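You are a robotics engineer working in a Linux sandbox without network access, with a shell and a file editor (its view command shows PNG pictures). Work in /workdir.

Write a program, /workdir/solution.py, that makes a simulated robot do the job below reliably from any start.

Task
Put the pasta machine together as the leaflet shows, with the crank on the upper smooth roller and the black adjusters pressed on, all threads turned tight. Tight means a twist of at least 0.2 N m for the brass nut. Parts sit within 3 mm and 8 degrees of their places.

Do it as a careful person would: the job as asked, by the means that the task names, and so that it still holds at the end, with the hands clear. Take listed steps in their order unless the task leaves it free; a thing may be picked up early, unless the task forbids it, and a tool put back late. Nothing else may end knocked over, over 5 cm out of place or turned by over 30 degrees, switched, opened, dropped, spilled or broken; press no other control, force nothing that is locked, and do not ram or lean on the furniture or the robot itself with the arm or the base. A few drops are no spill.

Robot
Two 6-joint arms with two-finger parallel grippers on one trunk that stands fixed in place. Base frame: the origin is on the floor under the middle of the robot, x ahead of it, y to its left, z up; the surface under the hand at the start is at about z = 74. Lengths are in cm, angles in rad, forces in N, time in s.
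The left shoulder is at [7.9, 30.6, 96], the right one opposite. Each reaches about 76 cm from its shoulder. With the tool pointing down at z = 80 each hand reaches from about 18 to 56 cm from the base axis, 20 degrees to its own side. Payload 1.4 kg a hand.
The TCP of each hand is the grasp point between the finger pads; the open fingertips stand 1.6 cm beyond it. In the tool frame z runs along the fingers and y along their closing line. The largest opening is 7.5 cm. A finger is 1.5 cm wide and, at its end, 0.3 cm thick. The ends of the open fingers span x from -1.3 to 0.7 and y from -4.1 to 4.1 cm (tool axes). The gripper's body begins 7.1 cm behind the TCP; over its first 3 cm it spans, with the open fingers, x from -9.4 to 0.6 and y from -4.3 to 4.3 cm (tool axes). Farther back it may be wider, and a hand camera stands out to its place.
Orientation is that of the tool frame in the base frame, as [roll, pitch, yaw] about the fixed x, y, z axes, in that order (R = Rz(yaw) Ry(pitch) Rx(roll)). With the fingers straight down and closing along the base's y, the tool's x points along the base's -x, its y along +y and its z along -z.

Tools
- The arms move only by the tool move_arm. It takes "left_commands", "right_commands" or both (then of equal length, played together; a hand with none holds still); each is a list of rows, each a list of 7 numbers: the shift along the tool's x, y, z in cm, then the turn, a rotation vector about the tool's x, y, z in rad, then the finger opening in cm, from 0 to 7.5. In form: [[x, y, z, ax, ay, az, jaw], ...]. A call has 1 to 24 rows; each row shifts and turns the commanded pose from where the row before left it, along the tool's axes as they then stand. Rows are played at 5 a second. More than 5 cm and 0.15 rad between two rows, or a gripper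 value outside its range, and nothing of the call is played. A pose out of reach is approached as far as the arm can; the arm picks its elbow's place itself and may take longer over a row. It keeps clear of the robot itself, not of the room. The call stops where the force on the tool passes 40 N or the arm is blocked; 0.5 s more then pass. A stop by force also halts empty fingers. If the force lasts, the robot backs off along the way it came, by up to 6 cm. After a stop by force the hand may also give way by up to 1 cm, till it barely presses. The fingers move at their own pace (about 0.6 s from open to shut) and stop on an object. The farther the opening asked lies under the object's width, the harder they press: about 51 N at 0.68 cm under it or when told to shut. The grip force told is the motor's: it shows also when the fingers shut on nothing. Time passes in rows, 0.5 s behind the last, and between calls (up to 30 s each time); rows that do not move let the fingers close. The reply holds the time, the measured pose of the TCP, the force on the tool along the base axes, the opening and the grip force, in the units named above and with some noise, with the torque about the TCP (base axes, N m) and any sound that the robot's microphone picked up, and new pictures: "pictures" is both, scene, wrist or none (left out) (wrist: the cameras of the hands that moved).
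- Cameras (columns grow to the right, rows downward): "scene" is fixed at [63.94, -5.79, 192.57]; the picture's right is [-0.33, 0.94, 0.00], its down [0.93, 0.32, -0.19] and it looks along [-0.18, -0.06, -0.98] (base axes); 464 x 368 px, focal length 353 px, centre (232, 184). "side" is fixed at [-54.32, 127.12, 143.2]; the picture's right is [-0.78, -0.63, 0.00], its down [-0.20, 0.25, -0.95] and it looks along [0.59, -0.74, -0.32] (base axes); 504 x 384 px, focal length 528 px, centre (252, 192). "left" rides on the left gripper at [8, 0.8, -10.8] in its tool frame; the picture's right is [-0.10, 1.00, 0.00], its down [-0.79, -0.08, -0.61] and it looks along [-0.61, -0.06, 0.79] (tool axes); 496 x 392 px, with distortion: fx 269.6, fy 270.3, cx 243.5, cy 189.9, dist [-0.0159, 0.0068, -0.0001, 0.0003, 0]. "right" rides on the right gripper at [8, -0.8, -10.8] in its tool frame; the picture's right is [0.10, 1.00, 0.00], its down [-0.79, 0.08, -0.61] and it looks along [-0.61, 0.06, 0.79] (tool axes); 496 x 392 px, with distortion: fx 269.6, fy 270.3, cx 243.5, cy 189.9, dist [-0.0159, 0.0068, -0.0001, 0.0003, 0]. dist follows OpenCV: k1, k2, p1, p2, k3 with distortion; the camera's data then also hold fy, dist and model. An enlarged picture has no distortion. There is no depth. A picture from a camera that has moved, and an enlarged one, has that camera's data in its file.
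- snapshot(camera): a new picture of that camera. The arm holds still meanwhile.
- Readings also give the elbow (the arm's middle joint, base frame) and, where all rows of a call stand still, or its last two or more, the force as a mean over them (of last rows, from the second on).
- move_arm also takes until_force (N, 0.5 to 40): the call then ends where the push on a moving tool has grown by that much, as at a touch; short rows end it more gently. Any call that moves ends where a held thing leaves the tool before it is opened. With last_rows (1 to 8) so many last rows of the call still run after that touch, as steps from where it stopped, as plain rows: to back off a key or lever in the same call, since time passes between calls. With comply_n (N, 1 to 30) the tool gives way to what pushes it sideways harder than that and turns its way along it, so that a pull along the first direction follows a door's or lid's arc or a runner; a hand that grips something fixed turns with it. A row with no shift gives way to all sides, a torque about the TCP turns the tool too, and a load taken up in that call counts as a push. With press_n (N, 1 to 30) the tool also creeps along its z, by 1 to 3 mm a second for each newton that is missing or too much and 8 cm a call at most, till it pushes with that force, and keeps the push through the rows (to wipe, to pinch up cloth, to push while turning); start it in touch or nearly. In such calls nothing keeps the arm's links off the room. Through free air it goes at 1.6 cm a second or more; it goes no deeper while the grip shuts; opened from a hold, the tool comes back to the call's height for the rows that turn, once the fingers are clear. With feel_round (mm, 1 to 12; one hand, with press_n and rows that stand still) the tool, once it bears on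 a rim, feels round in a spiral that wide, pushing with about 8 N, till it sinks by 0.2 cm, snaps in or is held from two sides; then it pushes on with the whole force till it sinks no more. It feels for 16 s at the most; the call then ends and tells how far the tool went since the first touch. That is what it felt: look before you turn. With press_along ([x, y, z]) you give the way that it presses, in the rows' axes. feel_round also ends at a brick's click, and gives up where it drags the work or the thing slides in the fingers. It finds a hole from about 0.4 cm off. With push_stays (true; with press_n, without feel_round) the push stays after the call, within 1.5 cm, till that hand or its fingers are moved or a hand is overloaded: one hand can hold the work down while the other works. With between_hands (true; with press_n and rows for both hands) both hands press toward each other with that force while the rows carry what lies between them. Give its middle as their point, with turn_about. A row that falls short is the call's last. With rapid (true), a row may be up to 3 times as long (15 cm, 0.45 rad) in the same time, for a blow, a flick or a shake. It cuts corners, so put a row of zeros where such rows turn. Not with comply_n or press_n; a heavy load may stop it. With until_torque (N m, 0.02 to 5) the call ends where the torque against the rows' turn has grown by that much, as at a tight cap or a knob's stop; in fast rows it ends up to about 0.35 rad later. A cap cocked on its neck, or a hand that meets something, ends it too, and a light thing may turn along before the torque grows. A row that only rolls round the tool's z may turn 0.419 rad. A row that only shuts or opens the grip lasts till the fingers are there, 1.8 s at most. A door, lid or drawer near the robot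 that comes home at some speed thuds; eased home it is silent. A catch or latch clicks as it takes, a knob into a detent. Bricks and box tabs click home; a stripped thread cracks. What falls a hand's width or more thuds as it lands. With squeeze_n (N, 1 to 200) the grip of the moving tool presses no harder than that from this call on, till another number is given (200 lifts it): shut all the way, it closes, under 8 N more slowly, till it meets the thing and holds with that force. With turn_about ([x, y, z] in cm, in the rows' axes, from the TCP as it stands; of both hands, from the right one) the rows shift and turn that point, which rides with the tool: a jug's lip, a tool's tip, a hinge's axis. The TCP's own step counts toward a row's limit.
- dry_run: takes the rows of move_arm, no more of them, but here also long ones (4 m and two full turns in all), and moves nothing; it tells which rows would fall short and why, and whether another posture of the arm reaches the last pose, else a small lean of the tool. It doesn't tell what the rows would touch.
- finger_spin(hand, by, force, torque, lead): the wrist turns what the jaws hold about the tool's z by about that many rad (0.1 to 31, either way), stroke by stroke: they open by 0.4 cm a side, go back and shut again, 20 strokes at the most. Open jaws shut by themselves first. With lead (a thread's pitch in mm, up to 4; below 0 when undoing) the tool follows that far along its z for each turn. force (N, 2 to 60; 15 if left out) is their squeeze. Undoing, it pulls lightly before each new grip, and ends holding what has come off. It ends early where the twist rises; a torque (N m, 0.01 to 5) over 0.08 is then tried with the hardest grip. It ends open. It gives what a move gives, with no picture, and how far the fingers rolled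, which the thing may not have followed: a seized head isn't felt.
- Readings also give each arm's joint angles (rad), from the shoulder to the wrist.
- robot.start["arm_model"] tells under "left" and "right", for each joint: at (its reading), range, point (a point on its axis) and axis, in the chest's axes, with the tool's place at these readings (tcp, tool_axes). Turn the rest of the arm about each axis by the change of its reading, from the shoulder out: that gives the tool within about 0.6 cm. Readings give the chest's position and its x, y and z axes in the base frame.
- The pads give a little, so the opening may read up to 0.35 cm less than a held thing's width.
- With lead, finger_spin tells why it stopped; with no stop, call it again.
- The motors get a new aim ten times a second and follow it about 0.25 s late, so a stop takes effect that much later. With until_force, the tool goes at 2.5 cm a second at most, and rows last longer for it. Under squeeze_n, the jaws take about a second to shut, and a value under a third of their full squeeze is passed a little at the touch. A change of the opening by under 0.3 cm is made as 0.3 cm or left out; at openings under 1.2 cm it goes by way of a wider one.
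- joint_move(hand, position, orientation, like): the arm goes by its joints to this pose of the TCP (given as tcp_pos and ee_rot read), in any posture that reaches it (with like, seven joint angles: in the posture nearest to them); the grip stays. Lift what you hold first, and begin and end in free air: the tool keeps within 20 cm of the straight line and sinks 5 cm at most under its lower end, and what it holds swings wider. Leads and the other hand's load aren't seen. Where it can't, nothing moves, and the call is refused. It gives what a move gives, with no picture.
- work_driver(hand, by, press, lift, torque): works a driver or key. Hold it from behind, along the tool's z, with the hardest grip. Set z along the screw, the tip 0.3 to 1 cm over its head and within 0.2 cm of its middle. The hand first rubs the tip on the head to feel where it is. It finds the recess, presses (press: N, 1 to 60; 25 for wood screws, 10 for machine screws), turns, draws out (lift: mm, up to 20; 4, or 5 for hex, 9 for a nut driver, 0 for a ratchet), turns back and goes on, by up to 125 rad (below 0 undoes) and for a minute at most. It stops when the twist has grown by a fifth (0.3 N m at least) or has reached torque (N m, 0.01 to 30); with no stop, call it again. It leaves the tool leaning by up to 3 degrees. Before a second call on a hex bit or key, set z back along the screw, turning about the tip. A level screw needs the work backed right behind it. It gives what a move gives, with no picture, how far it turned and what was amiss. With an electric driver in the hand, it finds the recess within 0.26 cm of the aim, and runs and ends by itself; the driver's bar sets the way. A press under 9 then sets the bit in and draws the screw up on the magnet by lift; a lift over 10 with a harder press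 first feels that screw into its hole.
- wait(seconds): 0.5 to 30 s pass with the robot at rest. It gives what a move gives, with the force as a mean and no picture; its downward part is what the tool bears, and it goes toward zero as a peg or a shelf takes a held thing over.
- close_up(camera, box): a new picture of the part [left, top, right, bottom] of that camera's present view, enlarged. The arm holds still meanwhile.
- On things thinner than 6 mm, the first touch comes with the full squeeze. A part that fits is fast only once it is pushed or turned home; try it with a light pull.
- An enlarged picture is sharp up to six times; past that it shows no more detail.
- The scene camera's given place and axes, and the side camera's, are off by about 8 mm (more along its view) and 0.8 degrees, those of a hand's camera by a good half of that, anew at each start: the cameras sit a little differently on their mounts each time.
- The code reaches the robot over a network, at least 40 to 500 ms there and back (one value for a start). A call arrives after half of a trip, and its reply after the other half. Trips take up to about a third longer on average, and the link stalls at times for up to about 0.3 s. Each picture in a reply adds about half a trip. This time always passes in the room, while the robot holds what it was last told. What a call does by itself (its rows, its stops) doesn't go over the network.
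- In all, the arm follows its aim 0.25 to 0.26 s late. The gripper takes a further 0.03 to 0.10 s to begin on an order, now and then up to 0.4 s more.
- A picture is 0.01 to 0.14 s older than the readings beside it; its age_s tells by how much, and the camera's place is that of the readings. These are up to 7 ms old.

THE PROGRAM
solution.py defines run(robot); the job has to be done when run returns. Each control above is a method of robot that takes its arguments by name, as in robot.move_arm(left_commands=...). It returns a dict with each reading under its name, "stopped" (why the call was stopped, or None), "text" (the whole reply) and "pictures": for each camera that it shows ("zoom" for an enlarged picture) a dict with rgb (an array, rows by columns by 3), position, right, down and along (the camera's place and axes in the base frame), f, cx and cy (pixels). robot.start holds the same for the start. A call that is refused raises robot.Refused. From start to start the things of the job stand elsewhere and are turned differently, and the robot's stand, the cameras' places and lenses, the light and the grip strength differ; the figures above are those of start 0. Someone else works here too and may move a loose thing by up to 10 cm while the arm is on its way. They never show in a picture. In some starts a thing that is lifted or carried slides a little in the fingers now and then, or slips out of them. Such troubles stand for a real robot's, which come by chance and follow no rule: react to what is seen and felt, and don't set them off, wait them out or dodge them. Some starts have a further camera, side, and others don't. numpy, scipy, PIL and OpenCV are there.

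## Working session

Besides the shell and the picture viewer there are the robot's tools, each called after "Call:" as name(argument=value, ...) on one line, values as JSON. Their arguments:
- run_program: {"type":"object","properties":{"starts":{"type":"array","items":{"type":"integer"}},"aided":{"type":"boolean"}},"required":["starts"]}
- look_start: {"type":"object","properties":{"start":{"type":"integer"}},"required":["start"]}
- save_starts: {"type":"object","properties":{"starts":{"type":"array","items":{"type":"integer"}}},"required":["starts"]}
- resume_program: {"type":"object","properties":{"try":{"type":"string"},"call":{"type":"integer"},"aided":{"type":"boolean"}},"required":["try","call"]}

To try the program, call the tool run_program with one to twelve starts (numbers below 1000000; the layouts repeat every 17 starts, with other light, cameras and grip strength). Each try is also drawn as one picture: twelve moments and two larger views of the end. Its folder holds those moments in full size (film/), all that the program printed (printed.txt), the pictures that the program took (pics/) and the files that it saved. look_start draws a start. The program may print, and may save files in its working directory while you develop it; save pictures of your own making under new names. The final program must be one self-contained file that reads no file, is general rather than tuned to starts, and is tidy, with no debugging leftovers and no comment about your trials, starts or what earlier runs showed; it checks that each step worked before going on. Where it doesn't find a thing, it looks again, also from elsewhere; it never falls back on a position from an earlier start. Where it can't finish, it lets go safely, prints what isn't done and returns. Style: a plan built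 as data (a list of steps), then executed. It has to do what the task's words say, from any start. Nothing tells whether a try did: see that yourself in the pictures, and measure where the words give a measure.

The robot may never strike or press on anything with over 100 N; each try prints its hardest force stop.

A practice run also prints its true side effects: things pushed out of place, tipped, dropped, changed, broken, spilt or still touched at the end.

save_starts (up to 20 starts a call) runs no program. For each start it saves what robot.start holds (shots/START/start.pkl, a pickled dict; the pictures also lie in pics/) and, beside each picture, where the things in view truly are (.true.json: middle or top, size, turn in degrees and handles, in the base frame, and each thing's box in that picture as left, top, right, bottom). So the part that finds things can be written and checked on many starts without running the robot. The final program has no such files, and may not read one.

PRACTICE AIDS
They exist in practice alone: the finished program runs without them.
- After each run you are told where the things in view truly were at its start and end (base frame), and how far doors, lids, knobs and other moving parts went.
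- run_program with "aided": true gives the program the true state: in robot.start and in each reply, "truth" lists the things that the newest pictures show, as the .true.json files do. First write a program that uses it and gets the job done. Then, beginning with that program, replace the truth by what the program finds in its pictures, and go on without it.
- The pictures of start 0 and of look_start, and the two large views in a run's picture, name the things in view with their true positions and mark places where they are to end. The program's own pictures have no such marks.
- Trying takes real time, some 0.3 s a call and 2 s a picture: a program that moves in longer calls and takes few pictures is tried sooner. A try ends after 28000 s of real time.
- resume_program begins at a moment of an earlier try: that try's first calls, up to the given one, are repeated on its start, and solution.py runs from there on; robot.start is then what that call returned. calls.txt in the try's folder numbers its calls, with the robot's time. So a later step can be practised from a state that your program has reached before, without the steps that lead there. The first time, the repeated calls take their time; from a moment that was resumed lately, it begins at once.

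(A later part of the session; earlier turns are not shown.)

```bash
cd /workdir; cat src/i_arm* src/m_handle*
```

```text
# ---------------------------------------------------------------- the arms

FIN_Z = (-4.8, -4.0, -3.0, -2.0, -1.0, 0.0, 1.6)
FIN_BACK = (-8.6, -6.4, -4.9, -3.8, -2.9, -2.0, -0.6)
FIN_THICK = (2.9, 2.4, 1.9, 1.35, 0.85, 0.5, 0.3)
FIN_FRONT, WIDEST = 0.65, 7.5


def finger_balls():
    """Balls (x, y, z, radius) that fill one finger, with its inner face at y = 0."""
    balls = []
    for z in (1.45, 0.95, 0.35, -0.35, -1.15, -2.05, -3.05, -4.2):
        radius = np.interp(z, FIN_Z, FIN_THICK) / 2
        front, back = FIN_FRONT - radius, np.interp(z, FIN_Z, FIN_BACK) + radius
        balls += [(x, radius, z, radius) for x in np.linspace(back, front, 1 + math.ceil((front - back) / max(0.6, 1.5 * radius)))]
    return np.array(balls)


FINGER = finger_balls()
PALM = np.array([(x, y, -7.2, 1.45) for x in np.linspace(-8.3, -0.6, 5) for y in np.linspace(-3.2, 3.2, 4)]
                + [(-4.4, 0, -10.5, 3.3), (-4.4, 0, -13.5, 3.4), (-4.4, 0, -16.6, 3.9)] + [(x, 0, -12.3, 1.0) for x in (0, 2, 4, 6)])


def hand_shape(opening):
    """The gripper as it hides things from its own camera."""
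    s = Shape().block((-9.4, 0.6), (-4.4, 4.4), (-8.3, -6.1))
    levels = (1.7, 0.8, 0.0, -1.0, -2.0, -3.0, -4.0, -6.2)
    for front, rear in zip(levels, levels[1:]):
        for side in (-1, 1):
            across = side * (opening / 2 - 0.08), side * (opening / 2 + np.interp(rear, FIN_Z, FIN_THICK) + 0.1)
            s.block((np.interp(rear, FIN_Z, FIN_BACK), FIN_FRONT + 0.1), across, (rear, front))
    return s.finish()


class Friction:
    """Learns how far each joint's command has to lead it, from the lead that is left when the joint stops."""

    LOCAL = np.array([1.5, 2.5, 2.5, 2.5, 2.0, 2.0]) * 1e-3

    def __init__(self):
        base, per_load = np.array([6, 9, 8, 19, 15, 14]) * 1e-3, np.array([0, 1.7, 1.6, 4, 4, 0]) * 1e-3
        self.terms = np.stack([base, per_load, *np.zeros((3, 6))], 1)
        self.P = np.array([np.diag(np.square([0.3 * b, 0.3 * p, 0.5 * p, l, l])) for b, p, l in zip(base, per_load, self.LOCAL)])
        self.posture = np.zeros(6)

    @staticmethod
    def features(way, torque):
        return np.stack([way, way * np.abs(torque), torque, way, np.ones(6)], 1)

    def lead(self, way, torque):
        return (self.terms * self.features(way, torque)).sum(1)

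    def learn(self, q, way, torque, lead):
        keep = np.ones(5)
        keep[3:] = math.exp(-0.03 - np.linalg.norm(q - self.posture) / 0.6)
        self.posture, self.terms = q, self.terms * keep
        self.P = self.P * np.outer(keep, keep) + np.eye(5) * (1 - keep ** 2) * self.LOCAL[:, None, None] ** 2
        surprise = lead - self.lead(way, torque)
        for j, row in enumerate(self.features(way, torque)):
            if way[j]:
                pull = self.P[j] @ row
                total = row @ pull + 0.8e-3 ** 2
                total = max(total, surprise[j] ** 2 / 16)
                self.terms[j] += pull * surprise[j] / total
                self.P[j] -= np.outer(pull, pull) / total


class Arm:
    """One arm: where it truly is, and commands that take it to true poses in spite of friction."""

    def __init__(self, robot, hand, calibration):
        self.robot, self.hand, self.calibration = robot, hand, calibration
        self.kin, self.friction = Kinematics(robot.start, hand), Friction()
        self.command = read_pose(robot.start, hand)
        self.lens = robot.start["pictures"][hand]
        self.stated_mount = inv(self.command) @ camera_pose(self.lens)
        self.jaw, self.load, self.adrift = WIDEST, 0.0, True
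        self.held, self.hold, self.gripped = None, None, None
        self.note(robot.start)

    def note(self, reply):
        """Takes in the readings of a reply; pose and joint readings together are steadier than either."""
        q, T = read_joints(reply, self.hand), read_pose(reply, self.hand)
        weights = np.repeat([1 / 0.01, 1 / 1e-3], 3)
        J = self.kin.jacobian(q, T[:3, 3]) * weights[:, None]
        self.read = q + np.linalg.solve(J.T @ J + np.eye(6) / 0.4e-3 ** 2, J.T @ (weights * offset_of(T, self.kin.forward(q))))
        self.width, self.reply = reply[self.hand + "_grip_width"], reply
        self.aim = self.kin.solve(self.command)[0][0]
        self.torque = self.kin.holding_torque(self.read) + STIFFNESS * (self.aim - self.read)

    @property
    def q(self):
        return self.read + self.calibration.error(self.hand, self.torque)

    @property
    def tool(self):
        return self.kin.forward(self.q)

    @property
    def mount(self):
        return self.calibration.mount(self.hand, self.stated_mount)

    @property
    def camera(self):
        return self.tool @ self.mount

    @property
    def grasp(self):
        """The held thing's pose in the tool frame."""
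        return self.mount @ self.hold

    def hand_balls(self, opening):
        right = FINGER + (0, opening / 2, 0, 0)
        return np.vstack([right, right * (1, -1, 1, 1), PALM, (8.5, self.stated_mount[1, 3], -11.8, 1.55)])

    def lowest(self, tools, openings):
        """The height of the hand's lowest point at each of these tool poses."""
        balls = self.hand_balls(0)
        heights = tools[:, 2, :3] @ balls[:, :3].T - balls[:, 3]
        fingers = heights[:, :2 * len(FINGER)].min(1) - np.abs(tools[:, 2, 1]) * openings / 2
        return tools[:, 2, 3] + np.minimum(fingers, heights[:, 2 * len(FINGER):].min(1))

    def balls(self, tools, opening):
        """Centres (n, balls, 3) and radii of the balls that fill hand and arm at these tool poses."""
        tools, own = np.reshape(tools, (-1, 4, 4)), self.hand_balls(opening)
        elbow, wrist, centre = np.moveaxis(self.kin.solve(tools)[2], 1, 0)
        links = [a + s * (b - a) for a, b in ((self.kin.root + 0 * elbow, elbow), (elbow, wrist)) for s in np.linspace(0.2, 1, 5)]
        links = np.stack(links + [(wrist + centre) / 2], 1)
        hand = own[:, :3] @ tools[:, :3, :3].transpose(0, 2, 1) + tools[:, None, :3, 3]
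        return np.concatenate([hand, links], 1), np.concatenate([own[:, 3], np.full(links.shape[1], 4.8)])

    def torque_for(self, q, force, point=None):
        """Joint torques with which the hand pushes with this force (N) at a point of the tool frame."""
        at = apply(self.kin.forward(q), (0, 0, 0) if point is None else point)
        return self.kin.jacobian(q, at)[:3].T @ force / 100

    def aims(self, path, force=(0, 0, 0), point=None):
        """Commanded joint angles that make the true ones follow a path, and the way each joint is last driven."""
        stuck, way, aims = self.q, np.zeros(6), []
        for q in path:
            driven = np.abs(q - stuck) > 0.0008
            way = np.where(driven, np.sign(q - stuck), way)
            stuck = np.where(driven, q, stuck)
            own = self.kin.holding_torque(q)
            extra = self.torque_for(q, EZ * self.load) + self.torque_for(q, np.array(force, float), point)
            lead = self.friction.lead(way, own + extra) + extra / STIFFNESS
            aims.append(stuck - self.calibration.error(self.hand, own + STIFFNESS * lead) + lead)
        return aims, way

    def rows(self, aims):
        """Rows that lead the commanded pose through these joint angles."""
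        rows = []
        for q in aims:
            start, goal = self.command, self.kin.forward(np.clip(q, *self.kin.limits.T))
            distance, angle = gap(start, goal)
            count = math.ceil(max(distance / 4.9, angle / 0.147, 1e-6))
            for k in range(count):
                after = between(start, goal, (k + 1) / count)
                step = inv(self.command) @ after
                rows.append([*step[:3, 3].tolist(), *rotvec(step).tolist(), self.jaw])
                self.command = after
        return rows

    def still(self, count):
        return [[0, 0, 0, 0, 0, 0, self.jaw]] * count

    def halted(self, reply):
        """After a stop, or a move that the robot steered itself, the command starts afresh at the read pose."""
        self.command, self.adrift = read_pose(reply, self.hand), True
        self.note(reply)

    def play(self, rows, **options):
        for first in range(0, len(rows), 24):
            reply = self.robot.move_arm(**{self.hand + "_commands": rows[first:first + 24]}, **options)
            if reply["stopped"]:
                trace("stopped", self.hand, reply["text"][:300])
                self.halted(reply)
                return False
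        self.note(reply)
        return True

    def anchor(self):
        """Sets the commanded pose to a known one; needs free air."""
        T = self.command
        reply = self.robot.joint_move(hand=self.hand, position=T[:3, 3].tolist(),
                                      orientation=Rotation.from_matrix(T[:3, :3]).as_euler("xyz").tolist())
        self.adrift = False
        self.note(reply)

    def follow(self, path, free=True, rest=1, force=(0, 0, 0), point=None):
        """Moves along true joint angles; in free air the outcome teaches the friction model."""
        aims, way = self.aims(path, force, point)
        before = self.q
        done = self.play(self.rows(aims) + self.still(rest))
        if done and free and not self.adrift:
            extra = self.torque_for(self.read, EZ * self.load)
            own = self.kin.holding_torque(self.read) + extra
            lead = self.aim - self.read - extra / STIFFNESS
            record("friction", self.hand, self.read, way, own, lead, self.friction.lead(way, own), self.q - before, path[-1] - self.q, len(path), rest)
            self.friction.learn(self.read, way, own, lead)
        return done

    def line(self, goal, step, start=None):
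        start = self.tool if start is None else start
        distance, angle = gap(start, goal)
        count = math.ceil(max(distance, 25 * angle, 0.01) / step)
        shares = np.arange(1, count + 1) / count
        if count > 1:
            shares = np.concatenate([[0.25 / count], shares[:-1], [1 - 0.3 / count, 1]])
        return list(self.kin.solve(np.array([between(start, goal, s) for s in shares]))[0])

    def glide(self, goal, step=1.5, **options):
        return self.follow(self.line(goal, step), **options)

    def miss(self, goal, point=(0, 0, 0)):
        """From a point of the tool frame to where it would be at the goal."""
        return apply(goal, point) - apply(self.tool, point)

    def reach(self, goal, tolerance, point=(0, 0, 0), tries=3, step=1.0):
        """Glides to a pose through free air, and again while a point of the tool misses its place by too much."""
        for _ in range(tries):
            if not self.glide(goal, step):
                raise Trouble(f"the {self.hand} hand met something")
            record("reach", self.hand, self.miss(goal, point))
            if np.linalg.norm(self.miss(goal, point)) < tolerance:
                break

    def relax(self):
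        """Brings the command back to where the arm is, so that it presses on nothing."""
        self.play(self.rows([(self.aim + self.read) / 2, self.read]))

    def grip(self, opening, **options):
        self.jaw = float(np.clip(opening, 0, WIDEST))
        return self.play(self.still(2), **options)


def play_together(rows):
    """Plays rows for both arms at once."""
    length = max(map(len, rows.values())) + 2
    rows = {arm: own + arm.still(length - len(own)) for arm, own in rows.items()}
    for first in range(0, length, 24):
        robot = next(iter(rows)).robot
        reply = robot.move_arm(**{arm.hand + "_commands": own[first:first + 24] for arm, own in rows.items()})
        if reply["stopped"]:
            break
    for arm in rows:
        (arm.halted if reply["stopped"] else arm.note)(reply)
    return not reply["stopped"]
# ---------------------------------------------------------------- picking up and putting down

class Lost(Trouble):
    """A thing is not where it was believed to be."""


def look_at_held(world, arm, grasps=None, freedom=1.0):
    view = world.close_up(arm, apply(arm.tool @ arm.grasp, arm.held.shape.corners), 1.0)
    return world.sight_held(arm, view, grasps or [arm.grasp], freedom)


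def close_fingers(arm, width):
    jaws = [width + 0.25, width - 0.2, 0.0, 0.0] if width > 1.2 else [0.0, 0.0]
    arm.jaw = 0.0
    arm.play([[0, 0, 0, 0, 0, 0, min(jaw, WIDEST)] for jaw in jaws])


def pick(world, arm, thing, T, grip):
    """Takes a loose thing; gives False, with the hand still empty, if it lies so differently that another grip is due."""
    kind, planned = thing.kind, T @ grip.T
    travel(world, arm, planned @ shift(z=-STAND_OFF), grip.width + grip.slack, rest=2)
    if not world.sight_thing(arm, thing):
        raise Lost(f"the {kind.name} is not where it was")
    T = kind.twin_nearest(thing.T, T)
    tool = T @ grip.T
    distance, angle = gap(tool, planned)
    room = clearance(world, arm, tool, grip.width + grip.slack, world.obstacles([thing]))[0]
    trace("pick", arm.hand, kind.name, "off %.2f %.1f room %.2f margin %.2f" % (distance, angle / DEG, room, arm.kin.margin(tool)[0]))
    if distance > 1.5 or angle > 12 * DEG or arm.kin.margin(tool)[0] < 0 or room < -0.1:
        return False
    arm.reach(tool @ shift(z=-2.2), 0.25)
    arm.reach(tool, 0.2, tries=2)
    slip = inv(arm.tool) @ tool
    slip = pose(slip[:3, 3] * (1, 0, 1), rot(rotvec(slip) * EY))
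    close_fingers(arm, grip.width)
    if arm.width < max(0.25, 0.6 * grip.width - 0.2) or arm.width > grip.width + 1.0:
        let_go(world, arm, grip.width + grip.slack + 0.5)
        raise Lost(f"the fingers missed the {kind.name}")
    grasps = [slip @ inv(grip.settled), slip @ inv(grip.T)]
    arm.held, arm.hold, arm.load, arm.gripped = thing, inv(arm.mount) @ grasps[0], kind.weight, grip
    arm.glide(moved(arm.tool, (0, 0, 2.8)), 0.9, rest=2)
    check_hold(arm, 0.25)
    if look_at_held(world, arm, grasps[:1 + grip.poor]) < 0.4:
        trace("POOR VIEW OF HELD")
    return True


def check_hold(arm, least):
    if arm.width < least:
        thing, arm.held, arm.load = arm.held, None, 0.0
        raise Lost(f"the {thing.kind.name} slipped out of the fingers")


def let_go(world, arm, opening):
    """Takes the strain off the arm, opens the fingers and draws them straight back."""
    arm.relax()
    arm.held, arm.load = None, 0.0
    arm.grip(opening)
    arm.glide(arm.tool @ shift(z=-STAND_OFF), 1.2, free=False)


def held_station(world, arm, T, **options):
    """A station for the thing as it sits in this hand."""
    grip = Grip(inv(arm.grasp), arm.width, 0.0, False, None)
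    station = Station(world, arm.held, T, only=[grip], **options)
    station.costs[HANDS.index(world.other(arm).hand)] = np.inf
    return station


def put_down(world, arm, T):
    """Stands the held thing on the table, at T or a twin of it."""
    thing = arm.held
    tools = T @ thing.kind.twins @ inv(arm.grasp)
    room = np.minimum(arm.kin.margin(tools), 0.3) - 0.1 * np.arccos(-tools[:, 2, 2].clip(-1, 1))
    tool = thing.kind.twin_nearest(T, T) @ inv(arm.grasp) if arm.kin.margin(T @ inv(arm.grasp))[0] > 0.02 else tools[room.argmax()]
    travel(world, arm, moved(tool, (0, 0, 2.5)))
    check_hold(arm, 0.25)
    look_at_held(world, arm, freedom=0.5)
    tool = thing.kind.twin_nearest(T, tool @ arm.grasp) @ inv(arm.grasp)
    arm.glide(moved(tool, (0, 0, 0.5)), 1.0)
    arm.load = 0.0
    arm.glide(moved(tool, (0, 0, -0.45)), 0.35, free=False, rest=2)
    landed = arm.tool @ arm.grasp
    trace("put", thing.kind.name, landed[:3, 3] - T[:3, 3])
    thing.T, thing.cov = moved(landed, (0, 0, world.level - apply(landed, thing.shape.corners)[:, 2].min())), spread((0.2, 0.2, 0.1), 2)
    let_go(world, arm, arm.width + 1.0)
```

```bash
cd /workdir; cat src/j_world* src/g_kinds*
```

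```text
# ---------------------------------------------------------------- what is where

class Thing:
    """A part or rack: loose on the table, in a hand, or seated at a pose in the machine's frame."""

    def __init__(self, sighting):
        self.kind, self.shape = sighting.kind, sighting.kind.shape
        self.T, self.cov, self.seat = sighting.T, sighting.cov, None

    @property
    def centre(self):
        return apply(self.T, self.shape.centre)


STAND = Shape().block((-20, 14.5), (-42, 42), (0, 91)).finish()


class World:
    """The robot's picture of the table, and the looks that keep it true."""

    def __init__(self, robot):
        self.robot = robot
        self.calibration = Calibration(74.0)
        self.arms = {hand: Arm(robot, hand, self.calibration) for hand in HANDS}
        self.lens = robot.start["pictures"]["scene"]
        self.things, self.fixtures, self.outline = [], [(STAND, np.eye(4))], None
        self.has_machine, self.berth = False, None

    @property
    def machine(self):
        return self.calibration.machine

    @property
    def level(self):
        return self.calibration.level

    def other(self, arm):
        return self.arms[HANDS[arm.hand == "left"]]

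    def loose(self, kind=None):
        held = [arm.held for arm in self.arms.values()]
        return [t for t in self.things if t.seat is None and t not in held and kind in (None, t.kind)]

    def built(self, but=()):
        seated = [(t.shape, self.machine @ t.seat) for t in self.things if t.seat is not None and t not in but]
        return [(BASE.shape, self.machine)] * self.has_machine + seated

    def placed(self, but=()):
        """Shapes and poses of all that stands on the table."""
        return self.built(but) + [(t.shape, t.T) for t in self.loose() if t not in but]

    def obstacles(self, but=(), more=()):
        return Solids(self.placed(but) + self.fixtures + list(more))

    def on_table(self, point):
        return cv2.pointPolygonTest(self.outline, point[:2].tolist(), True) > 0

    def reserved(self):
        """Patches of the table that stay free for the machine and for the hands at its ends."""
        patch = np.array([(x, y, 0) for x in (-16, 21) for y in (-9, 9)])
        return [np.vstack([apply(T, patch) for T in (self.machine, self.machine if self.berth is None else self.berth)])]

    # -- pictures

    def expected_view(self, arm=None):
        """A camera's present view, without taking a picture."""
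        if arm is None:
            return View(self.lens, self.calibration.scene(camera_pose(self.lens)))
        return View(dict(arm.lens, dist=0), arm.camera)

    def close_up(self, arm, points, border=0.0):
        """An enlarged picture, by a hand's camera or else the scene's, that shows these points."""
        whole = self.expected_view(arm)
        points = np.reshape(points, (-1, 3))
        pixels, pad = whole.project(points), border * whole.scale(points.mean(0))
        low, high = np.clip(pixels.min(0) - pad, 0, whole.size), np.clip(pixels.max(0) + pad, 0, whole.size)
        half = whole.size / 2 * np.clip(((high - low) / whole.size).max(), 1 / 6, 1)
        middle = np.clip((low + high) / 2, half, whole.size - half)
        box = np.round(np.concatenate([middle - half, middle + half])).astype(int).tolist()
        reply = self.robot.close_up(camera=arm.hand if arm else "scene", box=box)
        if arm and arm.hand + "_tcp_pos" in reply:
            arm.note(reply)
        return View(reply["pictures"]["zoom"], self.expected_view(arm).T)

    def arm_mask(self, view, poses):
        mask = np.zeros(view.size[::-1], np.uint8)
        for arm, T in poses:
            centres, radii = arm.balls(T, arm.width)
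            for centre, radius in zip(centres[0], radii):
                if (centre - view.T[:3, 3]) @ view.T[:3, 2] > 3:
                    cv2.circle(mask, view.project(centre).astype(int).tolist(), int((radius + 1.2) * view.scale(centre)), 1, -1)
        return mask > 0

    def work_area(self, view, far=82):
        mask = np.zeros(view.size[::-1], np.uint8)
        corners = [(x, y, self.level) for x, y in ((16, -62), (far, -62), (far, 62), (16, 62))]
        return cv2.fillConvexPoly(mask, view.project(corners).astype(np.int32), 1) > 0

    def overview(self):
        """The work area from the scene camera, put together from enlarged tiles."""
        whole = self.robot.snapshot(camera="scene")["pictures"]["scene"]
        view = self.expected_view()
        tile = (view.size * min(1.0, view.scale(np.array([50, 0, self.level])) / 11)).astype(int)
        y, x = np.nonzero(self.work_area(view))
        cover = lambda v, n, limit: np.linspace(v.min(), max(v.min(), v.max() - n), math.ceil((np.ptp(v) + 1) / (n - 2))).clip(0, limit - n).astype(int)
        tiles = [self.robot.close_up(camera="scene", box=[int(v) for v in (left, top, left + tile[0], top + tile[1])])["pictures"]["zoom"]
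                 for top in cover(y, tile[1], view.size[1]) for left in cover(x[(y >= top) & (y < top + tile[1])], tile[0], view.size[0])]
        return add_paints(View(stitch(whole, tiles), view.T), self.level)

    def table_top(self, view):
        """Marks the pixels of the table that neither the arms nor the leaflet cover; notes the table's outline and the leaflet."""
        scale = view.scale(np.array([50, 0, self.level])) / 4
        small = lambda image: cv2.resize(image.astype(np.uint8), None, fx=0.25, fy=0.25, interpolation=cv2.INTER_AREA)
        disc = lambda cm: cv2.getStructuringElement(cv2.MORPH_ELLIPSE, (2 * round(cm * scale / 2) + 1,) * 2)
        hull = lambda mask: cv2.convexHull(np.argwhere(mask)[:, ::-1] * 4 + 2)
        filled = lambda corners: cv2.fillConvexPoly(np.zeros(view.size[::-1], np.uint8), corners, 1)
        arms = self.arm_mask(view, [(arm, arm.tool) for arm in self.arms.values()])
        labels, _ = ndimage.label(cv2.erode(small(view.paints[TABLE]), disc(1)) > 200)
        sizes = np.bincount(labels.ravel())[1:]
        corners = hull(np.isin(labels, 1 + np.flatnonzero(sizes > 0.1 * sizes.max())))
        top = cv2.dilate(filled(corners), np.ones((int(14 * scale),) * 2)) > 0
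        paper = cv2.morphologyEx(small(view.paints[STEEL] * (top & ~arms)), cv2.MORPH_OPEN, disc(0.5)) > 128
        paper = ndimage.binary_fill_holes(cv2.morphologyEx(paper.astype(np.uint8), cv2.MORPH_CLOSE, disc(1)))
        labels, count = ndimage.label(cv2.morphologyEx(paper.astype(np.uint8), cv2.MORPH_OPEN, disc(5)))
        beyond = ~small(self.work_area(view, 78)).astype(bool) | (ndimage.binary_erosion(np.ones_like(paper), iterations=3) == 0)
        sheet = np.isin(labels, [k for k in range(1, count + 1) if beyond[labels == k].any()])
        if self.outline is None:
            self.outline = view.on_level(corners[:, 0], self.level)[:, :2].astype(np.float32)
        if sheet.any():
            top &= cv2.dilate(filled(hull(sheet)), np.ones((int(4 * scale),) * 2)) == 0
            self.fixtures[1:] = [leaflet_at(view.on_level(hull(sheet)[:, 0], self.level))]
        return top & ~arms & self.work_area(view)

    def survey(self):
        """Looks over the whole table for the machine and for all loose things."""
        view = self.overview()
        record_view(view)
        allowed = self.table_top(view)
        if not (self.has_machine and self.sight_machine(None, view)):
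            self.find_machine(view, allowed)
        known, others = self.loose(), self.built()
        self.things = [t for t in self.things if t not in known]
        erase(view, others)
        for kind, count in KIT.items():
            count -= sum(t.kind is kind for t in self.things)
            found = search(view, kind, self.level, others, count, allowed, self.on_table) if count else []
            things = [Thing(sighting) for sighting in found]
            for thing in things:
                thing.cov = thing.cov + kind.rest_of(thing.T).spread(thing.T, 0.35, 1.0)
            unseen = [t for t in known if t.kind is kind and not allowed[tuple(np.clip(view.project(t.centre), 0, view.size - 1).astype(int)[::-1])]]
            things += unseen[:count - len(things)]
            trace("survey", kind.name, [(s.centre.round(1).tolist(), round(heading(s.T) / DEG), round(s.score, 2)) for s in found])
            self.things += things
            others += [(t.shape, t.T) for t in things]
            erase(view, [(kind.shape, s.T) for s in found if s.score > 0.6])

    def find_machine(self, view, allowed):
        found = search(view, BASE, self.level, [], 1, allowed, self.on_table)
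        if not found:
            raise Trouble("the machine's base is not in sight")
        self.calibration.machine = pose((*found[0].T[:2, 3], self.level), rot(EZ * heading(found[0].T)))
        self.calibration.loosen(3, 6)
        self.has_machine = True
        self.sight_machine(None, view)

    def riders(self, arm, camera):
        """The hand and what it holds, as bodies that ride with its camera."""
        bodies = [Body(hand_shape(arm.width), inv(arm.mount), camera, matched=False)]
        return bodies + ([Body(arm.held.shape, arm.hold, camera, matched=False)] if arm.held else [])

    def sight_machine(self, arm, view):
        """Fits the machine into a picture and corrects the calibration by it; tells whether it was seen well."""
        calibration = self.calibration
        if arm:
            calibration.move_on(arm.hand, arm.q)
            view.T = arm.camera
            rows = calibration.hand_rows(arm.hand, arm.kin, arm.q, arm.torque, view.T)
        else:
            rows = calibration.scene_rows(view.T)
        camera = Unknown(view.T, calibration.expect(rows))
        marks = [Body(shape, T, matched=shape in LANDMARKS) for shape, T in self.built()]
        hiding = [Body(t.shape, t.T, matched=False) for t in self.loose() if t.shape.radius > 6] + (self.riders(arm, camera) if arm else [])
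        support, seen = align(view, camera, marks, hiding, apply(self.machine, (0, 0, 4)))
        strain = camera.strain
        trace("sight", arm and arm.hand, "support %.2f seen %d strain %.1f" % (support, seen, strain), camera.offset[:3], camera.offset[3:] / DEG)
        record("sight", arm and (arm.hand, arm.read, arm.torque), inv(self.machine) @ camera.T, camera.cov, support)
        good = support > 0.6 and seen > 80 and strain < 80
        snap("machine", view, marks + hiding)
        if good:
            before = self.expected_view().T
            calibration.absorb(rows, camera)
            for thing in self.loose() if arm else ():
                thing.T = self.expected_view().T @ inv(before) @ thing.T
        view.T = self.expected_view(arm).T
        return good

    def sight_thing(self, arm, thing):
        """Fits a loose thing afresh into a hand's picture; tells whether it is still about where it was."""
        kind, shape = thing.kind, thing.shape
        view = add_paints(self.close_up(arm, apply(thing.T, shape.corners), 3.0), self.level)
        others = self.placed([thing]) + [(hand_shape(arm.width), arm.tool)]
        cov = thing.cov + spread((0.35, 0.35, 0.2), (0.4, 0.4, 3.0))
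        best = judge(view, kind, thing.T, cov, others, True)
        if kind.rest_of(thing.T).turns > 4:
            best = max(best, judge(view, kind, reversed_pose(best.T, best.centre), cov, others, True), key=lambda s: s.score)
        if best.score < kind.sure:
            guesses = sweep(view, kind, list(enumerate(kind.rests)), thing.centre, self.level, 2.5)[:3]
            best = max([best] + [judge(view, kind, T, kind.rests[n].spread(T, 1.0, 6.0) + spread(0.2, 0.4), others, True) for _, n, T in guesses], key=lambda s: s.score)
        trace("thing", kind.name, "score %.2f" % best.score, best.centre - thing.centre, "turn %.1f" % (gap(kind.twin_nearest(best.T, thing.T), thing.T)[1] / DEG), best.centre)
        snap(kind.name, view, [Body(shape, best.T)] + [Body(s, T, matched=False) for s, T in others])
        if best.score > kind.sure - 0.15:
            thing.T, thing.cov = best.T, best.cov
        return best.score > kind.sure - 0.15

    def sight_held(self, arm, view, grasps, freedom=1.0):
        """Fits the held thing into its hand's picture, starting from likely poses in the tool frame; gives the support."""
        shape, tool = arm.held.shape, arm.tool
        part = view.crop(apply(tool @ grasps[0], shape.centre), 1.6 * shape.radius + 1.5, 45.0)
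        cov = spread(freedom * np.array([0.25, 0.1, 0.25]), freedom * np.array([2.0, 4.0, 2.0]), tool)
        hand = [(hand_shape(arm.width), tool)]
        best = max((locate(part, shape, tool @ grasp, cov, tool[:3, 3], hand) for grasp in grasps), key=lambda body: body.support)
        trace("held", arm.held.kind.name, "support %.2f seen %d" % (best.support, best.seen), tool[:3, :3].T @ best.where.offset[:3], tool[:3, :3].T @ best.where.offset[3:] / DEG, "width", arm.width)
        snap("held", part, [best, Body(*hand[0], matched=False)])
        arm.hold = inv(view.T) @ best.T
        return best.support


LANDMARKS = (BASE.shape, FRAME.shape)


def leaflet_at(outline):
    """The leaflet as a board that leans back from the near edge of its outline on the table's plane."""
    sides = [(a, b) for a, b in zip(outline, np.roll(outline, -1, 0)) if abs(b[1] - a[1]) > 2 * abs(b[0] - a[0])]
    weigh = lambda side: abs(side[1][1] - side[0][1]) * (max(side[0][0], side[1][0]) < outline[:, 0].min() + 10)
    a, b = sorted(max(sides, key=weigh), key=lambda p: p[1]) if sides else (outline[0], outline[0] + EY)
    T = pose(a, rot(EZ * math.atan2(a[0] - b[0], b[1] - a[1])))
    local = apply(inv(T), outline)
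    near = local[local[:, 0] < 8]
    board = Shape().block((0, 6), (near[:, 1].min() - 3, near[:, 1].max() + 3), (-3, 32)).finish()
    return board, T @ shift(local[:, 0].min() - 1) @ turn(EY, 20 * DEG)


def align(view, camera, marks, hiding, middle):
    """Moves a camera till known bodies lie on its picture, searching as widely as the camera is uncertain."""
    across = view.T[:3, :2].T @ np.hstack([-np.eye(3), skew(middle - view.T[:3, 3])])
    doubt = math.sqrt(np.linalg.eigvalsh(across @ camera.cov @ across.T).max()) * view.scale(middle)
    starts = [view.T]
    if doubt > 4:
        blur, ranked = int(np.clip(doubt / 5, 3, 6)), []
        roll = math.sqrt(view.T[:3, 2] @ camera.cov[3:, 3:] @ view.T[:3, 2])
        blockers, stated = Solids((b.shape, b.T) for b in marks + hiding), view.T
        sets = [(b, view.visible(b.shape, b.T, blockers, 120)) for b in marks if b.matched]
        points = np.vstack([apply(b.T, e[:, :3]) for b, e in sets])
        directions = np.vstack([e[:, 3:] @ b.T[:3, :3].T for b, e in sets])
        for angle in np.linspace(-2.5, 2.5, 1 + 2 * round(roll / DEG)) * roll * (roll > 0.5 * DEG) if len(points) else ():
            view.T = nudge(stated, np.concatenate([[0, 0, 0], unit(middle - stated[:3, 3]) * angle]))
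            shifts, score = view.slide(*view.normals(points, directions), int(min(3.5 * doubt + 4, 30 * blur)), blur)
            pixel = view.project(middle)
            swing = np.cross(unit(view.rays(pixel + shifts[score.argmax()])), unit(view.rays(pixel)))
            ranked.append((score.max(), nudge(view.T, np.concatenate([[0, 0, 0], swing]))))
        starts = [T for _, T in sorted(ranked, key=lambda item: -item[0])[:3]] + [stated] * int(doubt < 10)
    outcomes = [(0.0, 0, camera.prior, camera.cov)]
    for T in starts:
        view.T = camera.T = T
        fit([(view, camera)], marks + hiding, (12, 8, 6, 4, 3, 3, 2) if doubt > 2 else (7, 5, 4, 3, 2))
        seen = sum(b.seen for b in marks)
        outcomes.append((sum(b.support * b.seen for b in marks) / max(seen, 1), seen, camera.T, camera.cov))
        if outcomes[-1][0] > 0.82:
            break
    support, seen, camera.T, camera.cov = max(outcomes, key=lambda outcome: outcome[0])
    return support, seen
# ---------------------------------------------------------------- kinds of things: how they rest and how they are gripped

class Rest:
    """One way of lying on the table, and how far a thing may depart from it when it lies on a rack."""

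    def __init__(self, shape, R=np.eye(4), turns=2 * math.pi, lift=0.0, slack=0.08, tilt=(0.4, 0.4), usable=True):
        self.down = shift(z=-apply(R, shape.corners)[:, 2].min()) @ R
        self.T, self.turns, self.slack, self.tilt, self.usable = moved(self.down, (0, 0, lift)), turns, slack, tilt, usable

    def spread(self, T, sideways, yaw=10.0):
        return spread((sideways, sideways, self.slack), (*self.tilt, yaw), T @ inv(self.T))


class Grip:
    """A tool pose in a part's frame. A poor grip serves only to bring the part to a handier place."""

    def __init__(self, T, width, cost, poor, settled):
        self.T, self.width, self.cost, self.poor, self.settled = T, width, cost, poor, settled
        self.slack = 0.8 if poor else 1.3


def grips(point, closing, width, pitches, backs, approach=-EZ, cost=0.0, poor=False, skews=(0,)):
    """Grips that close on a point: tipped about the closing line, held back along the fingers, skewed about the approach."""
    found = []
    for across, pitch, back, askew in itertools.product((closing, -closing), pitches, backs, skews):
        square = pose(point, np.array([np.cross(across, approach), across, approach]).T)
        reach = turn(EY, -pitch * DEG) @ shift(z=-back)
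        price = cost + 3 * poor + 2 * (back - backs[0]) + abs(askew) / 10
        found.append(Grip(square @ turn(EZ, askew * DEG) @ reach, width, price, poor, square @ reach))
    return found


class Kind:
    def __init__(self, name, shape, girth, rests, grips=(), axis=EZ, order=1, weight=0.2, sure=0.65):
        self.name, self.shape, self.girth, self.grips, self.weight, self.sure = name, shape, girth, grips, weight, sure
        self.rests = [Rest(shape, **rest) for rest in rests]
        self.twins = np.array([turn(axis, k * 2 * math.pi / order) for k in range(order)])

    def rest_of(self, T):
        return max(self.rests, key=lambda rest: (rest.T @ self.twins)[:, 2, :3].dot(T[2, :3]).max())

    def twin_nearest(self, T, reference):
        """Of the poses in which the thing looks the same, the one most like the reference."""
        poses = T @ self.twins
        return poses[np.einsum("nij,ij->n", poses[:, :3, :3], reference[:3, :3]).argmax()]


HALF, QUARTER, ROUND = math.pi, math.pi / 2, 72
TIPS = (-56, -50, -42, -33, -22, -11, 0, 11, 22, 33, 42, 50, 56)

ROD = 8.3
BASE = Kind("base", base_shape(), 3.0, [{}], [g for x in (-ROD, ROD) for a in range(0, 180, 15)
                                             for g in grips((x, 0, 5.8), rot(EZ * a * DEG) @ EX, 2.0, (42, 50), (0.3,))])
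FRAME = Kind("side frame", frame_shape(), 1.0,
             [dict(turns=HALF, lift=0.7, slack=0.3, tilt=(0.7, 1.5), usable=False)],
             grips((0, 0, 7.8), EX, 1.4, TIPS, (0.0, 0.8)), order=2, weight=3.0)
RIBBED, SMOOTH = (Kind(name + " roller", roller_shape(name == "ribbed"), 1.0, [dict(lift=0.8, slack=0.7, tilt=(0.1, 2))],
                       grips((0, 0, 0), EY, 2.6, TIPS[2:-2], (0.4, 0.8))
                       + [g for x in (-6, -3, 0, 3, 6) for g in grips((x, 0, 0), EY, 2.6, (-42, -20, 0, 20, 42), (0.7, 1.3), cost=abs(x) / 2, poor=True)],
                       EX, ROUND, weight=3.0, sure=0.55) for name in ("ribbed", "smooth"))
BLOCK = Kind("slide block", block_shape(), 0.6, [dict(turns=HALF)],
             grips((0, 0, 1.6), EX, 2.4, TIPS, (0.8, 1.15))
             + grips((0, 0, 1.6), EX, 2.4, (50, 56, 60), (1.3,), poor=True, skews=(-25, -12, 0, 12, 25))
             + grips((0, 0, 1.6), EY, 1.9, (0, 22, 42, 50, 56, 60), (1.0, 1.3), poor=True, skews=(-25, -12, 0, 12, 25)), order=2, weight=0.05)
BAR = Kind("top bar", bar_shape(), 0.6, [dict(lift=0.6, slack=0.7, tilt=(8, 3))],
           grips((0, 0, 0.7), EX, 1.6, TIPS, (0.9, 1.2)) + grips((0, -2, 0.7), EX, 1.6, TIPS, (0.9, 1.2), cost=1)
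           + grips((0, 1.6, 0.7), EX, 1.6, TIPS, (0.9, 1.2), cost=1)
           + [g for a in range(-45, 46, 15) for g in grips((0, 3.5, 1.8), rot(EZ * a * DEG) @ EY, 0.6, TIPS, (1.2,), cost=abs(a) / 20, poor=True)],
           weight=1.0)
NUT = Kind("brass nut", nut_shape(), 0.7, [dict(turns=0)], grips((0, 0, 1.35), EX, 2.44, TIPS, (0.8, 1.15)), order=ROUND)
GUARD = Kind("gear guard", guard_shape(), 1.2, [{}],
             grips((-0.85, 0, 10.0), EX, 0.94, TIPS, (0.9, 1.2)) + grips((-0.85, 0, 10.0), EY, 5.0, TIPS, (0.9, 1.2), cost=0.5), weight=1.0)
ADJUSTER = Kind("adjuster", adjuster_shape(), 0.6, [dict(R=turn(EY, QUARTER), tilt=(0.4, 6)), dict(turns=0)],
                grips((0, 0, 2.7), EX, 2.3, (0, *range(-135, -29, 15), *range(30, 136, 15)), (0.3, 0.8, 1.1)), order=ROUND, weight=0.1)
CRANK = Kind("crank", crank_shape(), 0.7, [dict(R=turn(EX, QUARTER))],
             grips((1.9, 0, 0), EZ, 1.9, TIPS, (0.9,), approach=-EY), weight=0.8)
ROLLER_RACK = Kind("roller rack", roller_rack_shape(), 2.5, [dict(turns=HALF)])
FRAME_RACK = Kind("frame rack", frame_rack_shape(), 1.0, [dict(turns=HALF)])
BAR_RACK = Kind("bar rack", bar_rack_shape(), 0.5, [dict(turns=HALF)])
KIT = {GUARD: 1, FRAME: 2, RIBBED: 2, SMOOTH: 2, BAR: 2, CRANK: 1, BLOCK: 4, NUT: 2, ADJUSTER: 2, ROLLER_RACK: 1, FRAME_RACK: 1, BAR_RACK: 1}
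```

```bash
cd /workdir; cat src/n_job* src/l_plan* dev/trace.py dev/log.sh
```

```text
# ---------------------------------------------------------------- getting the table ready

def look_over_table(world, choice=0):
    clear_the_view(world, choice)
    world.survey()


def learn_arms(world):
    for arm in world.arms.values():
        calibrate(world, arm, 6)


def use(world, arm):
    """Gets the other arm out of the way."""
    park(world, world.other(arm))
    return arm


def set_aside(world, thing):
    """Moves a loose part to a free spot within easy reach."""
    for _ in range(4):
        chain = plan_move(world, thing, None)
        if chain is None:
            raise Trouble(f"no hand can get at the {thing.kind.name}")
        start, column, spot = chain[0]
        arm, T, grip = start.choice(column)
        if pick(world, use(world, arm), thing, T, grip):
            return put_down(world, arm, spot.choice(column)[1])
    raise Trouble(f"no grip works for the {thing.kind.name}")


def swept_by(world, T):
    """The patch of table over which the base slides to this pose."""
    plate = BASE.shape.hulls[0]
    return np.vstack([apply(between(world.machine, T, s), plate) for s in (0, 0.5, 1)])


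def in_the_way(world, T, things):
    patch = cv2.convexHull(swept_by(world, T)[:, :2].astype(np.float32))
    depth = lambda t: max(cv2.pointPolygonTest(patch, p[:2].tolist(), True) for p in apply(t.T, t.shape.outline))
    return [t for t in things if depth(t) > -1.6]


def rod_reach(world, T):
    """How far the farther rod is from the shoulder on its side."""
    rods = apply(T, [(-ROD, 0, 0), (ROD, 0, 0)])[:, :2]
    return max(np.linalg.norm(rods - arm.kin.root[:2], axis=1).min() for arm in world.arms.values())


def choose_berth(world):
    """A place for the base where a hand can stand straight over each rod, with little in the way."""
    racks, parts = [t for t in world.loose() if not t.kind.grips], [t for t in world.loose() if t.kind.grips]
    floor = Floor(world, [(t.shape, t.T) for t in racks])
    facing = math.copysign(QUARTER, heading(world.machine))
    places = [pose((x, y, world.level), rot(EZ * (facing + a * DEG))) for x in range(37, 47, 2) for y in np.arange(-9, 10, 1.5) for a in (-12, -6, 0, 6, 12)]

    def price(T):
        room = floor.room(apply(T, BASE.shape.outline)).min()
        return (20 * len(in_the_way(world, T, racks)) + len(in_the_way(world, T, parts)) + 6 / (room + 0.1)
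                + 0.6 * max(0, rod_reach(world, T) - 41) + 0.05 * abs(wrap(heading(T) - facing)) / DEG)

    return min((T for T in places if rod_reach(world, T) < 44.5), key=price)


def slide_base(world):
    """Takes the base by its two rods and slides it to its berth."""
    base = Thing(Sighting(BASE, world.machine, None, 1.0))
    ends = [Station(world, base, T, way=(0, 0, 0.1)) for T in (world.machine, world.berth)]
    obstacles = [world.obstacles(), Solids([(BASE.shape, world.berth)])]
    holds = {}
    for h, arm in enumerate(world.arms.values()):
        own = np.array([apply(world.machine, g.T[:3, 3])[1] * arm.kin.side < world.machine[1, 3] * arm.kin.side for g in BASE.grips])
        for end, solids in zip(ends, obstacles):
            end.check(solids, [(h, 0, g) for g in np.flatnonzero(own & np.isfinite(end.costs[h, 0]))])
        costs = np.where(own, ends[0].costs[h, 0] + ends[1].costs[h, 0], np.inf)
        if not np.isfinite(costs.min()):
            raise Trouble(f"the {arm.hand} hand cannot get at the base")
        holds[arm] = BASE.grips[costs.argmin()].T
    for arm, hold in holds.items():
        travel(world, arm, world.machine @ hold @ shift(z=-STAND_OFF), 3.5, rest=2)
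        look_at_machine(world, arm)
        arm.reach(world.machine @ hold, 0.3, tries=2)
    for arm in holds:
        close_fingers(arm, 0.8)
        if arm.width < 0.3:
            raise Trouble(f"the {arm.hand} hand missed its rod")
    rods = {arm: apply(inv(arm.tool), apply(world.machine @ hold, (0, 0, 0))) for arm, hold in holds.items()}
    holds = {arm: inv(world.machine) @ arm.tool for arm in holds}
    now, pull = world.machine, dict.fromkeys(holds, 0.0)
    for _ in range(4):
        count = math.ceil(gap(now, world.berth)[0] / 0.7 + 12 * gap(now, world.berth)[1]) + 2
        rows = {}
        for arm, hold in holds.items():
            path = arm.kin.solve(np.array([between(now, world.berth, (k + 1) / count) @ hold for k in range(count)]))[0]
            pull[arm] += 2.5
            way = (world.berth @ hold - now @ hold)[:3, 3]
            rows[arm] = arm.rows(arm.aims(path, pull[arm] * way / max(1.0, np.linalg.norm(way)))[0])
        play_together(rows)
        now = pose_from_pair([apply(hold, rods[arm]) for arm, hold in holds.items()], [apply(arm.tool, rods[arm]) for arm in holds], world.level)
        trace("slide", now[:3, 3], heading(now) / DEG, [arm.reply[arm.hand + "_wrist_force"] for arm in holds])
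        if gap(now, world.berth)[0] < 0.8 and gap(now, world.berth)[1] < 3 * DEG:
            break
    world.calibration.machine = now
    world.calibration.loosen(0.6, 2)
    for arm in holds:
        arm.relax()
    for arm in holds:
        let_go(world, arm, 3.5)
    world.berth = None


def pose_from_pair(own, found, level):
    """The pose on the table that takes two points of a body to where they were found."""
    angle = lambda pair: math.atan2(*(pair[1] - pair[0])[1::-1])
    R = rot(EZ * (angle(found) - angle(own)))
    return pose((*(np.mean(found, 0) - R @ np.mean(own, 0))[:2], level), R)


def bring_base_near(world):
    for _ in range(3):
        if rod_reach(world, world.machine) < 45:
            return
        world.berth = choose_berth(world)
        trace("berth", world.berth[:3, 3], heading(world.berth) / DEG)
        for thing in in_the_way(world, world.berth, [t for t in world.loose() if t.kind.grips]):
            set_aside(world, thing)
        checkpoint(world, "cleared")
        slide_base(world)
        look_over_table(world)
    raise Trouble("the base does not come within reach")
# ---------------------------------------------------------------- choosing hands, grips and places to regrip

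STAND_OFF, RELEASE = 4.5, 0.6


class Station:
    """A place of a part, the way by which it comes or leaves, and what each hand's grips cost there."""

    def __init__(self, world, thing, T, way=(0, 0, 2.5), final=False, most_lean=math.pi, only=None, fee=0.0):
        kind = thing.kind
        self.world, self.thing, self.way, self.final, self.fee = world, thing, np.array(way, float), final, fee
        self.grips = kind.grips if only is None else only
        self.poses = T @ kind.twins[::max(1, len(kind.twins) // 36)]
        self.tools = self.poses[:, None] @ np.array([g.T for g in self.grips])
        flat = self.tools.reshape(-1, 4, 4)
        lean = np.arccos(np.clip(-flat[:, :3, 2] @ unit(way), -1, 1))
        self.openings = np.array([g.width + (RELEASE if final else g.slack) for g in self.grips])
        openings = np.tile(self.openings, len(self.poses))
        self.costs = np.full((2, len(flat)), np.inf)
        for h, arm in enumerate(world.arms.values()):
            chosen, margin = np.flatnonzero((flat[:, 2, 2] < 0.1) & (lean < most_lean)), np.inf
            chosen = chosen[arm.lowest(flat[chosen], openings[chosen]) > world.level + 0.05]
            for stage in (np.eye(4), shift(z=-STAND_OFF), None):
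                tools = flat[chosen] + pose(way) - np.eye(4) if stage is None else flat[chosen] @ stage
                q, here, _ = arm.kin.solve(tools)
                margin = np.minimum(margin, here)
                good = margin > 0.02
                chosen, margin, q = chosen[good], margin[good], q[good]
            self.costs[h, chosen] = 0.25 / (margin + 0.05) + 0.6 * (q[:, 4] - QUARTER) ** 2 + 0.6 * lean[chosen] ** 2
        self.costs = self.costs.reshape(2, *self.tools.shape[:2]) + [np.inf if final and g.poor else 0 for g in self.grips]
        self.checked = np.zeros(self.costs.shape, bool)

    @property
    def best(self):
        """The cost of each hand and grip, with the part in its handiest turn."""
        return self.costs.min(1).ravel()

    def check(self, solids, entries):
        """Adds the price of tight room, or rules out what would touch something, for (hand, twin, grip) entries."""
        for h, opening in {(h, self.openings[g]) for h, _, g in entries}:
            t, g = np.array([(t, g) for hand, t, g in entries if hand == h and self.openings[g] == opening]).T
            tools, arm = self.tools[t, g], self.world.arms[HANDS[h]]
            room = clearance(self.world, arm, tools, opening, solids)
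            free = np.flatnonzero(room > 0.03)
            for share in (0.25, 0.6, 1.0) * bool(len(free)):
                backed, lifted = tools[free] @ shift(z=-share * STAND_OFF), tools[free] + pose(share * self.way) - np.eye(4)
                room[free] = np.minimum.reduce([room[free], clearance(self.world, arm, backed, opening, solids),
                                                clearance(self.world, arm, lifted, opening - RELEASE, solids)])
            self.costs[h, t, g] += np.where(room > 0.03, 0.6 / (np.maximum(room, 0) + 0.1), np.inf)
            self.checked[h, t, g] = True

    def confirm(self, solids, column):
        """Checks one hand and grip; tells whether that had been done before."""
        h, g = divmod(column, len(self.grips))
        if self.checked[h, self.costs[h, :, g].argmin(), g]:
            return True
        open_ones = np.argwhere(np.isfinite(self.costs) & ~self.checked)
        order = np.argsort(self.costs[tuple(open_ones.T)] - 100 * ((open_ones[:, 0] == h) & (open_ones[:, 2] == g)))
        self.check(solids, open_ones[order[:40]].tolist())
        return False

    def is_open(self, solids):
        """Whether any grip works here."""
        while np.isfinite(self.best.min()):
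            if self.confirm(solids, self.best.argmin()):
                return True
        return False

    def choice(self, column):
        """The arm, the part's pose and the grip."""
        h, g = divmod(column, len(self.grips))
        return self.world.arms[HANDS[h]], self.poses[self.costs[h, :, g].argmin()], self.grips[g]


class Floor:
    """For each point of the table, how far it is from all that stands there and from the table's edge."""

    CELL, ORIGIN, SIZE = 0.5, np.array([10.0, -70.0]), (160, 280)

    def __init__(self, world, placed, reserved=()):
        free = cv2.fillConvexPoly(np.zeros(self.SIZE, np.uint8), self.cells(world.outline)[:, ::-1], 1)
        for points in [apply(T, hull) for shape, T in placed for hull in shape.hulls] + list(reserved):
            cv2.fillConvexPoly(free, cv2.convexHull(self.cells(points)[:, ::-1]), 0)
        self.free = ndimage.distance_transform_edt(free) * self.CELL

    def cells(self, points):
        return np.round((points[..., :2] - self.ORIGIN) / self.CELL).astype(np.int32)

    def room(self, points):
        cells = np.clip(self.cells(points), 0, np.array(self.SIZE) - 1)
        return self.free[cells[..., 0], cells[..., 1]]


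def free_spots(world, thing, **options):
    """Stations on free patches of the table, in each way of resting and in many headings."""
    floor = Floor(world, world.placed([thing]), world.reserved())
    grid = np.array([(x, y, 0) for x in np.arange(23, 60, 1.5) for y in np.arange(-48, 48.1, 1.5)])
    areas = np.digitize(grid[:, 1], (-25, -10, 10, 25)) + 5 * (grid[:, 0] > 42)
    reach = np.min([np.linalg.norm(grid[:, :2] - arm.kin.root[:2], axis=1) for arm in world.arms.values()], 0)
    spots = []
    for rest in (rest for rest in thing.kind.rests if rest.usable):
        for yaw in np.arange(max(1, round(rest.turns / DEG / 30))) * 30 * DEG:
            T = turn(EZ, yaw) @ rest.down
            T = moved(T, (*-apply(T, thing.shape.centre)[:2], world.level))
            room = floor.room(grid[:, None] + apply(T, thing.shape.outline)).min(1)
            fees = np.where(room > 1.6, 4 / np.minimum(room + 1e-3, 6) + 0.03 * np.abs(reach - 38), np.inf)
            for area in range(10):
                k = np.where(areas == area, fees, np.inf).argmin()
                if areas[k] == area and np.isfinite(fees[k]):
                    spots.append(Station(world, thing, moved(T, grid[k]), fee=fees[k], **options))
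    return spots


def cheapest_chain(start, spots, goals, solids, hop=5.0):
    """Hops (from, column, to) that take a part from the start to a goal, by way of spots on the table if need be."""
    prices = np.tile([g.cost for g in start.grips], 2)
    stations = spots + goals
    table = np.array([s.best for s in stations])
    fees = np.array([s.fee for s in stations]) + hop
    for _ in range(400):
        leave, trail, best = (start.best + prices)[None], [], (np.inf, None)
        for _ in range(4 if spots else 1):
            origin, cheapest = leave.argmin(0), leave.min(0)
            arrive = table + cheapest + fees[:, None]
            trail.append((origin, arrive.argmin(1)))
            total = arrive.min(1)
            k = len(spots) + total[len(spots):].argmin()
            if total[k] < best[0]:
                best = (total[k], k, len(trail))
            leave = total[:len(spots), None] + table[:len(spots)] + prices
        if best[1] is None:
            return None
        chain, k = [], best[1]
        for depth in reversed(range(best[2])):
            column = trail[depth][1][k]
            before = trail[depth][0][column]
            chain.insert(0, (stations[before] if depth else start, column, stations[k]))
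            k = before
        sure = [s.confirm(solids, column) for a, column, b in chain for s in (a, b)]
        if all(sure):
            return chain
        for _, _, s in chain:
            table[stations.index(s)] = s.best
    return None


def plan_move(world, thing, goals):
    """The hops for a loose thing; goals of None stands for any free spot."""
    solids = world.obstacles([thing])
    start = Station(world, thing, thing.T)
    if not start.is_open(solids):
        return None
    if goals is None:
        return cheapest_chain(start, [], free_spots(world, thing), solids)
    return cheapest_chain(start, [], goals, solids) or cheapest_chain(start, free_spots(world, thing), goals, solids)
import pickle, sys, os, traceback
np.set_printoptions(precision=2,suppress=True,linewidth=200)
cv2.setNumThreads(1)
_LOG=open('log.txt','w',buffering=1); _REC=open('rec.pkl','wb'); _T0=time.time(); _N=[0,0,0.0]
def trace(*a): print('c%d p%d t%.0f'%tuple(_N),*a,file=_LOG)
def record(*a): pickle.dump(a,_REC); _REC.flush()
class Counted:
    def __init__(s,r): s.r=r; s.start=r.start; s.Refused=r.Refused
    def __getattr__(s,n):
        def call(**k):
            _N[0]+=1; out=getattr(s.r,n)(**k); _N[1]+=bool(out.get('pictures')); _N[2]=out.get('time',_N[2]); return out
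        return call
def _names():
    d={id(v):k for k,v in globals().items() if isinstance(v,(type,Kind,Shape)) and getattr(v,'__module__',__name__)==__name__}
    d.update({id(v.shape):k+'.shape' for k,v in globals().items() if isinstance(v,Kind)}); return d
def checkpoint(world,tag):
    names=_names()
    class P(pickle.Pickler):
        def persistent_id(s,o): return 'ROBOT' if o is world.robot else names.get(id(o))
        def reducer_override(s,o):
            return (getattr,(type(o),'__new__')) if False else NotImplemented
    with open('state_%d.pkl'%_N[0],'wb') as f: P(f,protocol=1).dump(world)
    trace('CHECKPOINT',tag,'real %.0f cpu %.0f'%(time.time()-_T0,time.process_time()))
def restore(robot,f):
    class U(pickle.Unpickler):
        def persistent_load(s,n): return robot if n=='ROBOT' else eval(n)
    return U(open(f,'rb')).load()
def run(robot):
    try: main(Counted(robot))
    except Exception: trace(traceback.format_exc()); print('CRASH')
    trace('END real %.0f cpu %.0f'%(time.time()-_T0,time.process_time()))
def snap(tag,view,bodies):
    os.makedirs('ov',exist_ok=True); im=view.rgb[:,:,::-1].copy(); bl=Solids((b.shape,b.T) for b in bodies)
    for b in bodies:
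        if b.matched:
            e=view.visible(b.shape,b.T,bl,250)
            for p in view.project(apply(b.T,e[:,:3])): cv2.circle(im,(int(p[0]*8),int(p[1]*8)),5,(255,255,0),-1,cv2.LINE_AA,3)
    cv2.imwrite('ov/%04d_%s.jpg'%(_N[0],tag.replace(' ','_')),im)
    names=_names()
    pickle.dump(dict(rgb=cv2.imencode('.jpg',view.rgb,[cv2.IMWRITE_JPEG_QUALITY,96,cv2.IMWRITE_JPEG_SAMPLING_FACTOR,cv2.IMWRITE_JPEG_SAMPLING_FACTOR_444])[1],f=view.f,c=view.c,size=view.size,T=view.T,
        bodies=[(names.get(id(b.shape)) or b.shape.solid_list,b.T,b.matched) for b in bodies]),open('ov/%04d_%s.pkl'%(_N[0],tag.replace(' ','_')),'wb'))
def record_view(v):
    w=copy.copy(v); w.maps={}; w.paints=None; d=dict(w.__dict__); d['rgb']=cv2.imencode('.jpg',v.rgb,[cv2.IMWRITE_JPEG_QUALITY,97,cv2.IMWRITE_JPEG_SAMPLING_FACTOR,cv2.IMWRITE_JPEG_SAMPLING_FACTOR_444])[1]
    pickle.dump(d,open('view_%d.pkl'%_N[0],'wb'))
#!/bin/bash
# log.sh [grep -v pattern] [n dirs]
cd /workdir/runs; for d in $(ls -d * | tail -${2:-1}); do echo == $d; grep -Ev "${1:- survey }" $d/log.txt | sed -E 's/ p[0-9]+ t/ t/; s/np.float64//g; s/  +/ /g; s/\[ /[/g; s/ \]/]/g; s/(^|[^0-9])0\.([0-9])/\1.\2/g' | cut -c1-220; done
```

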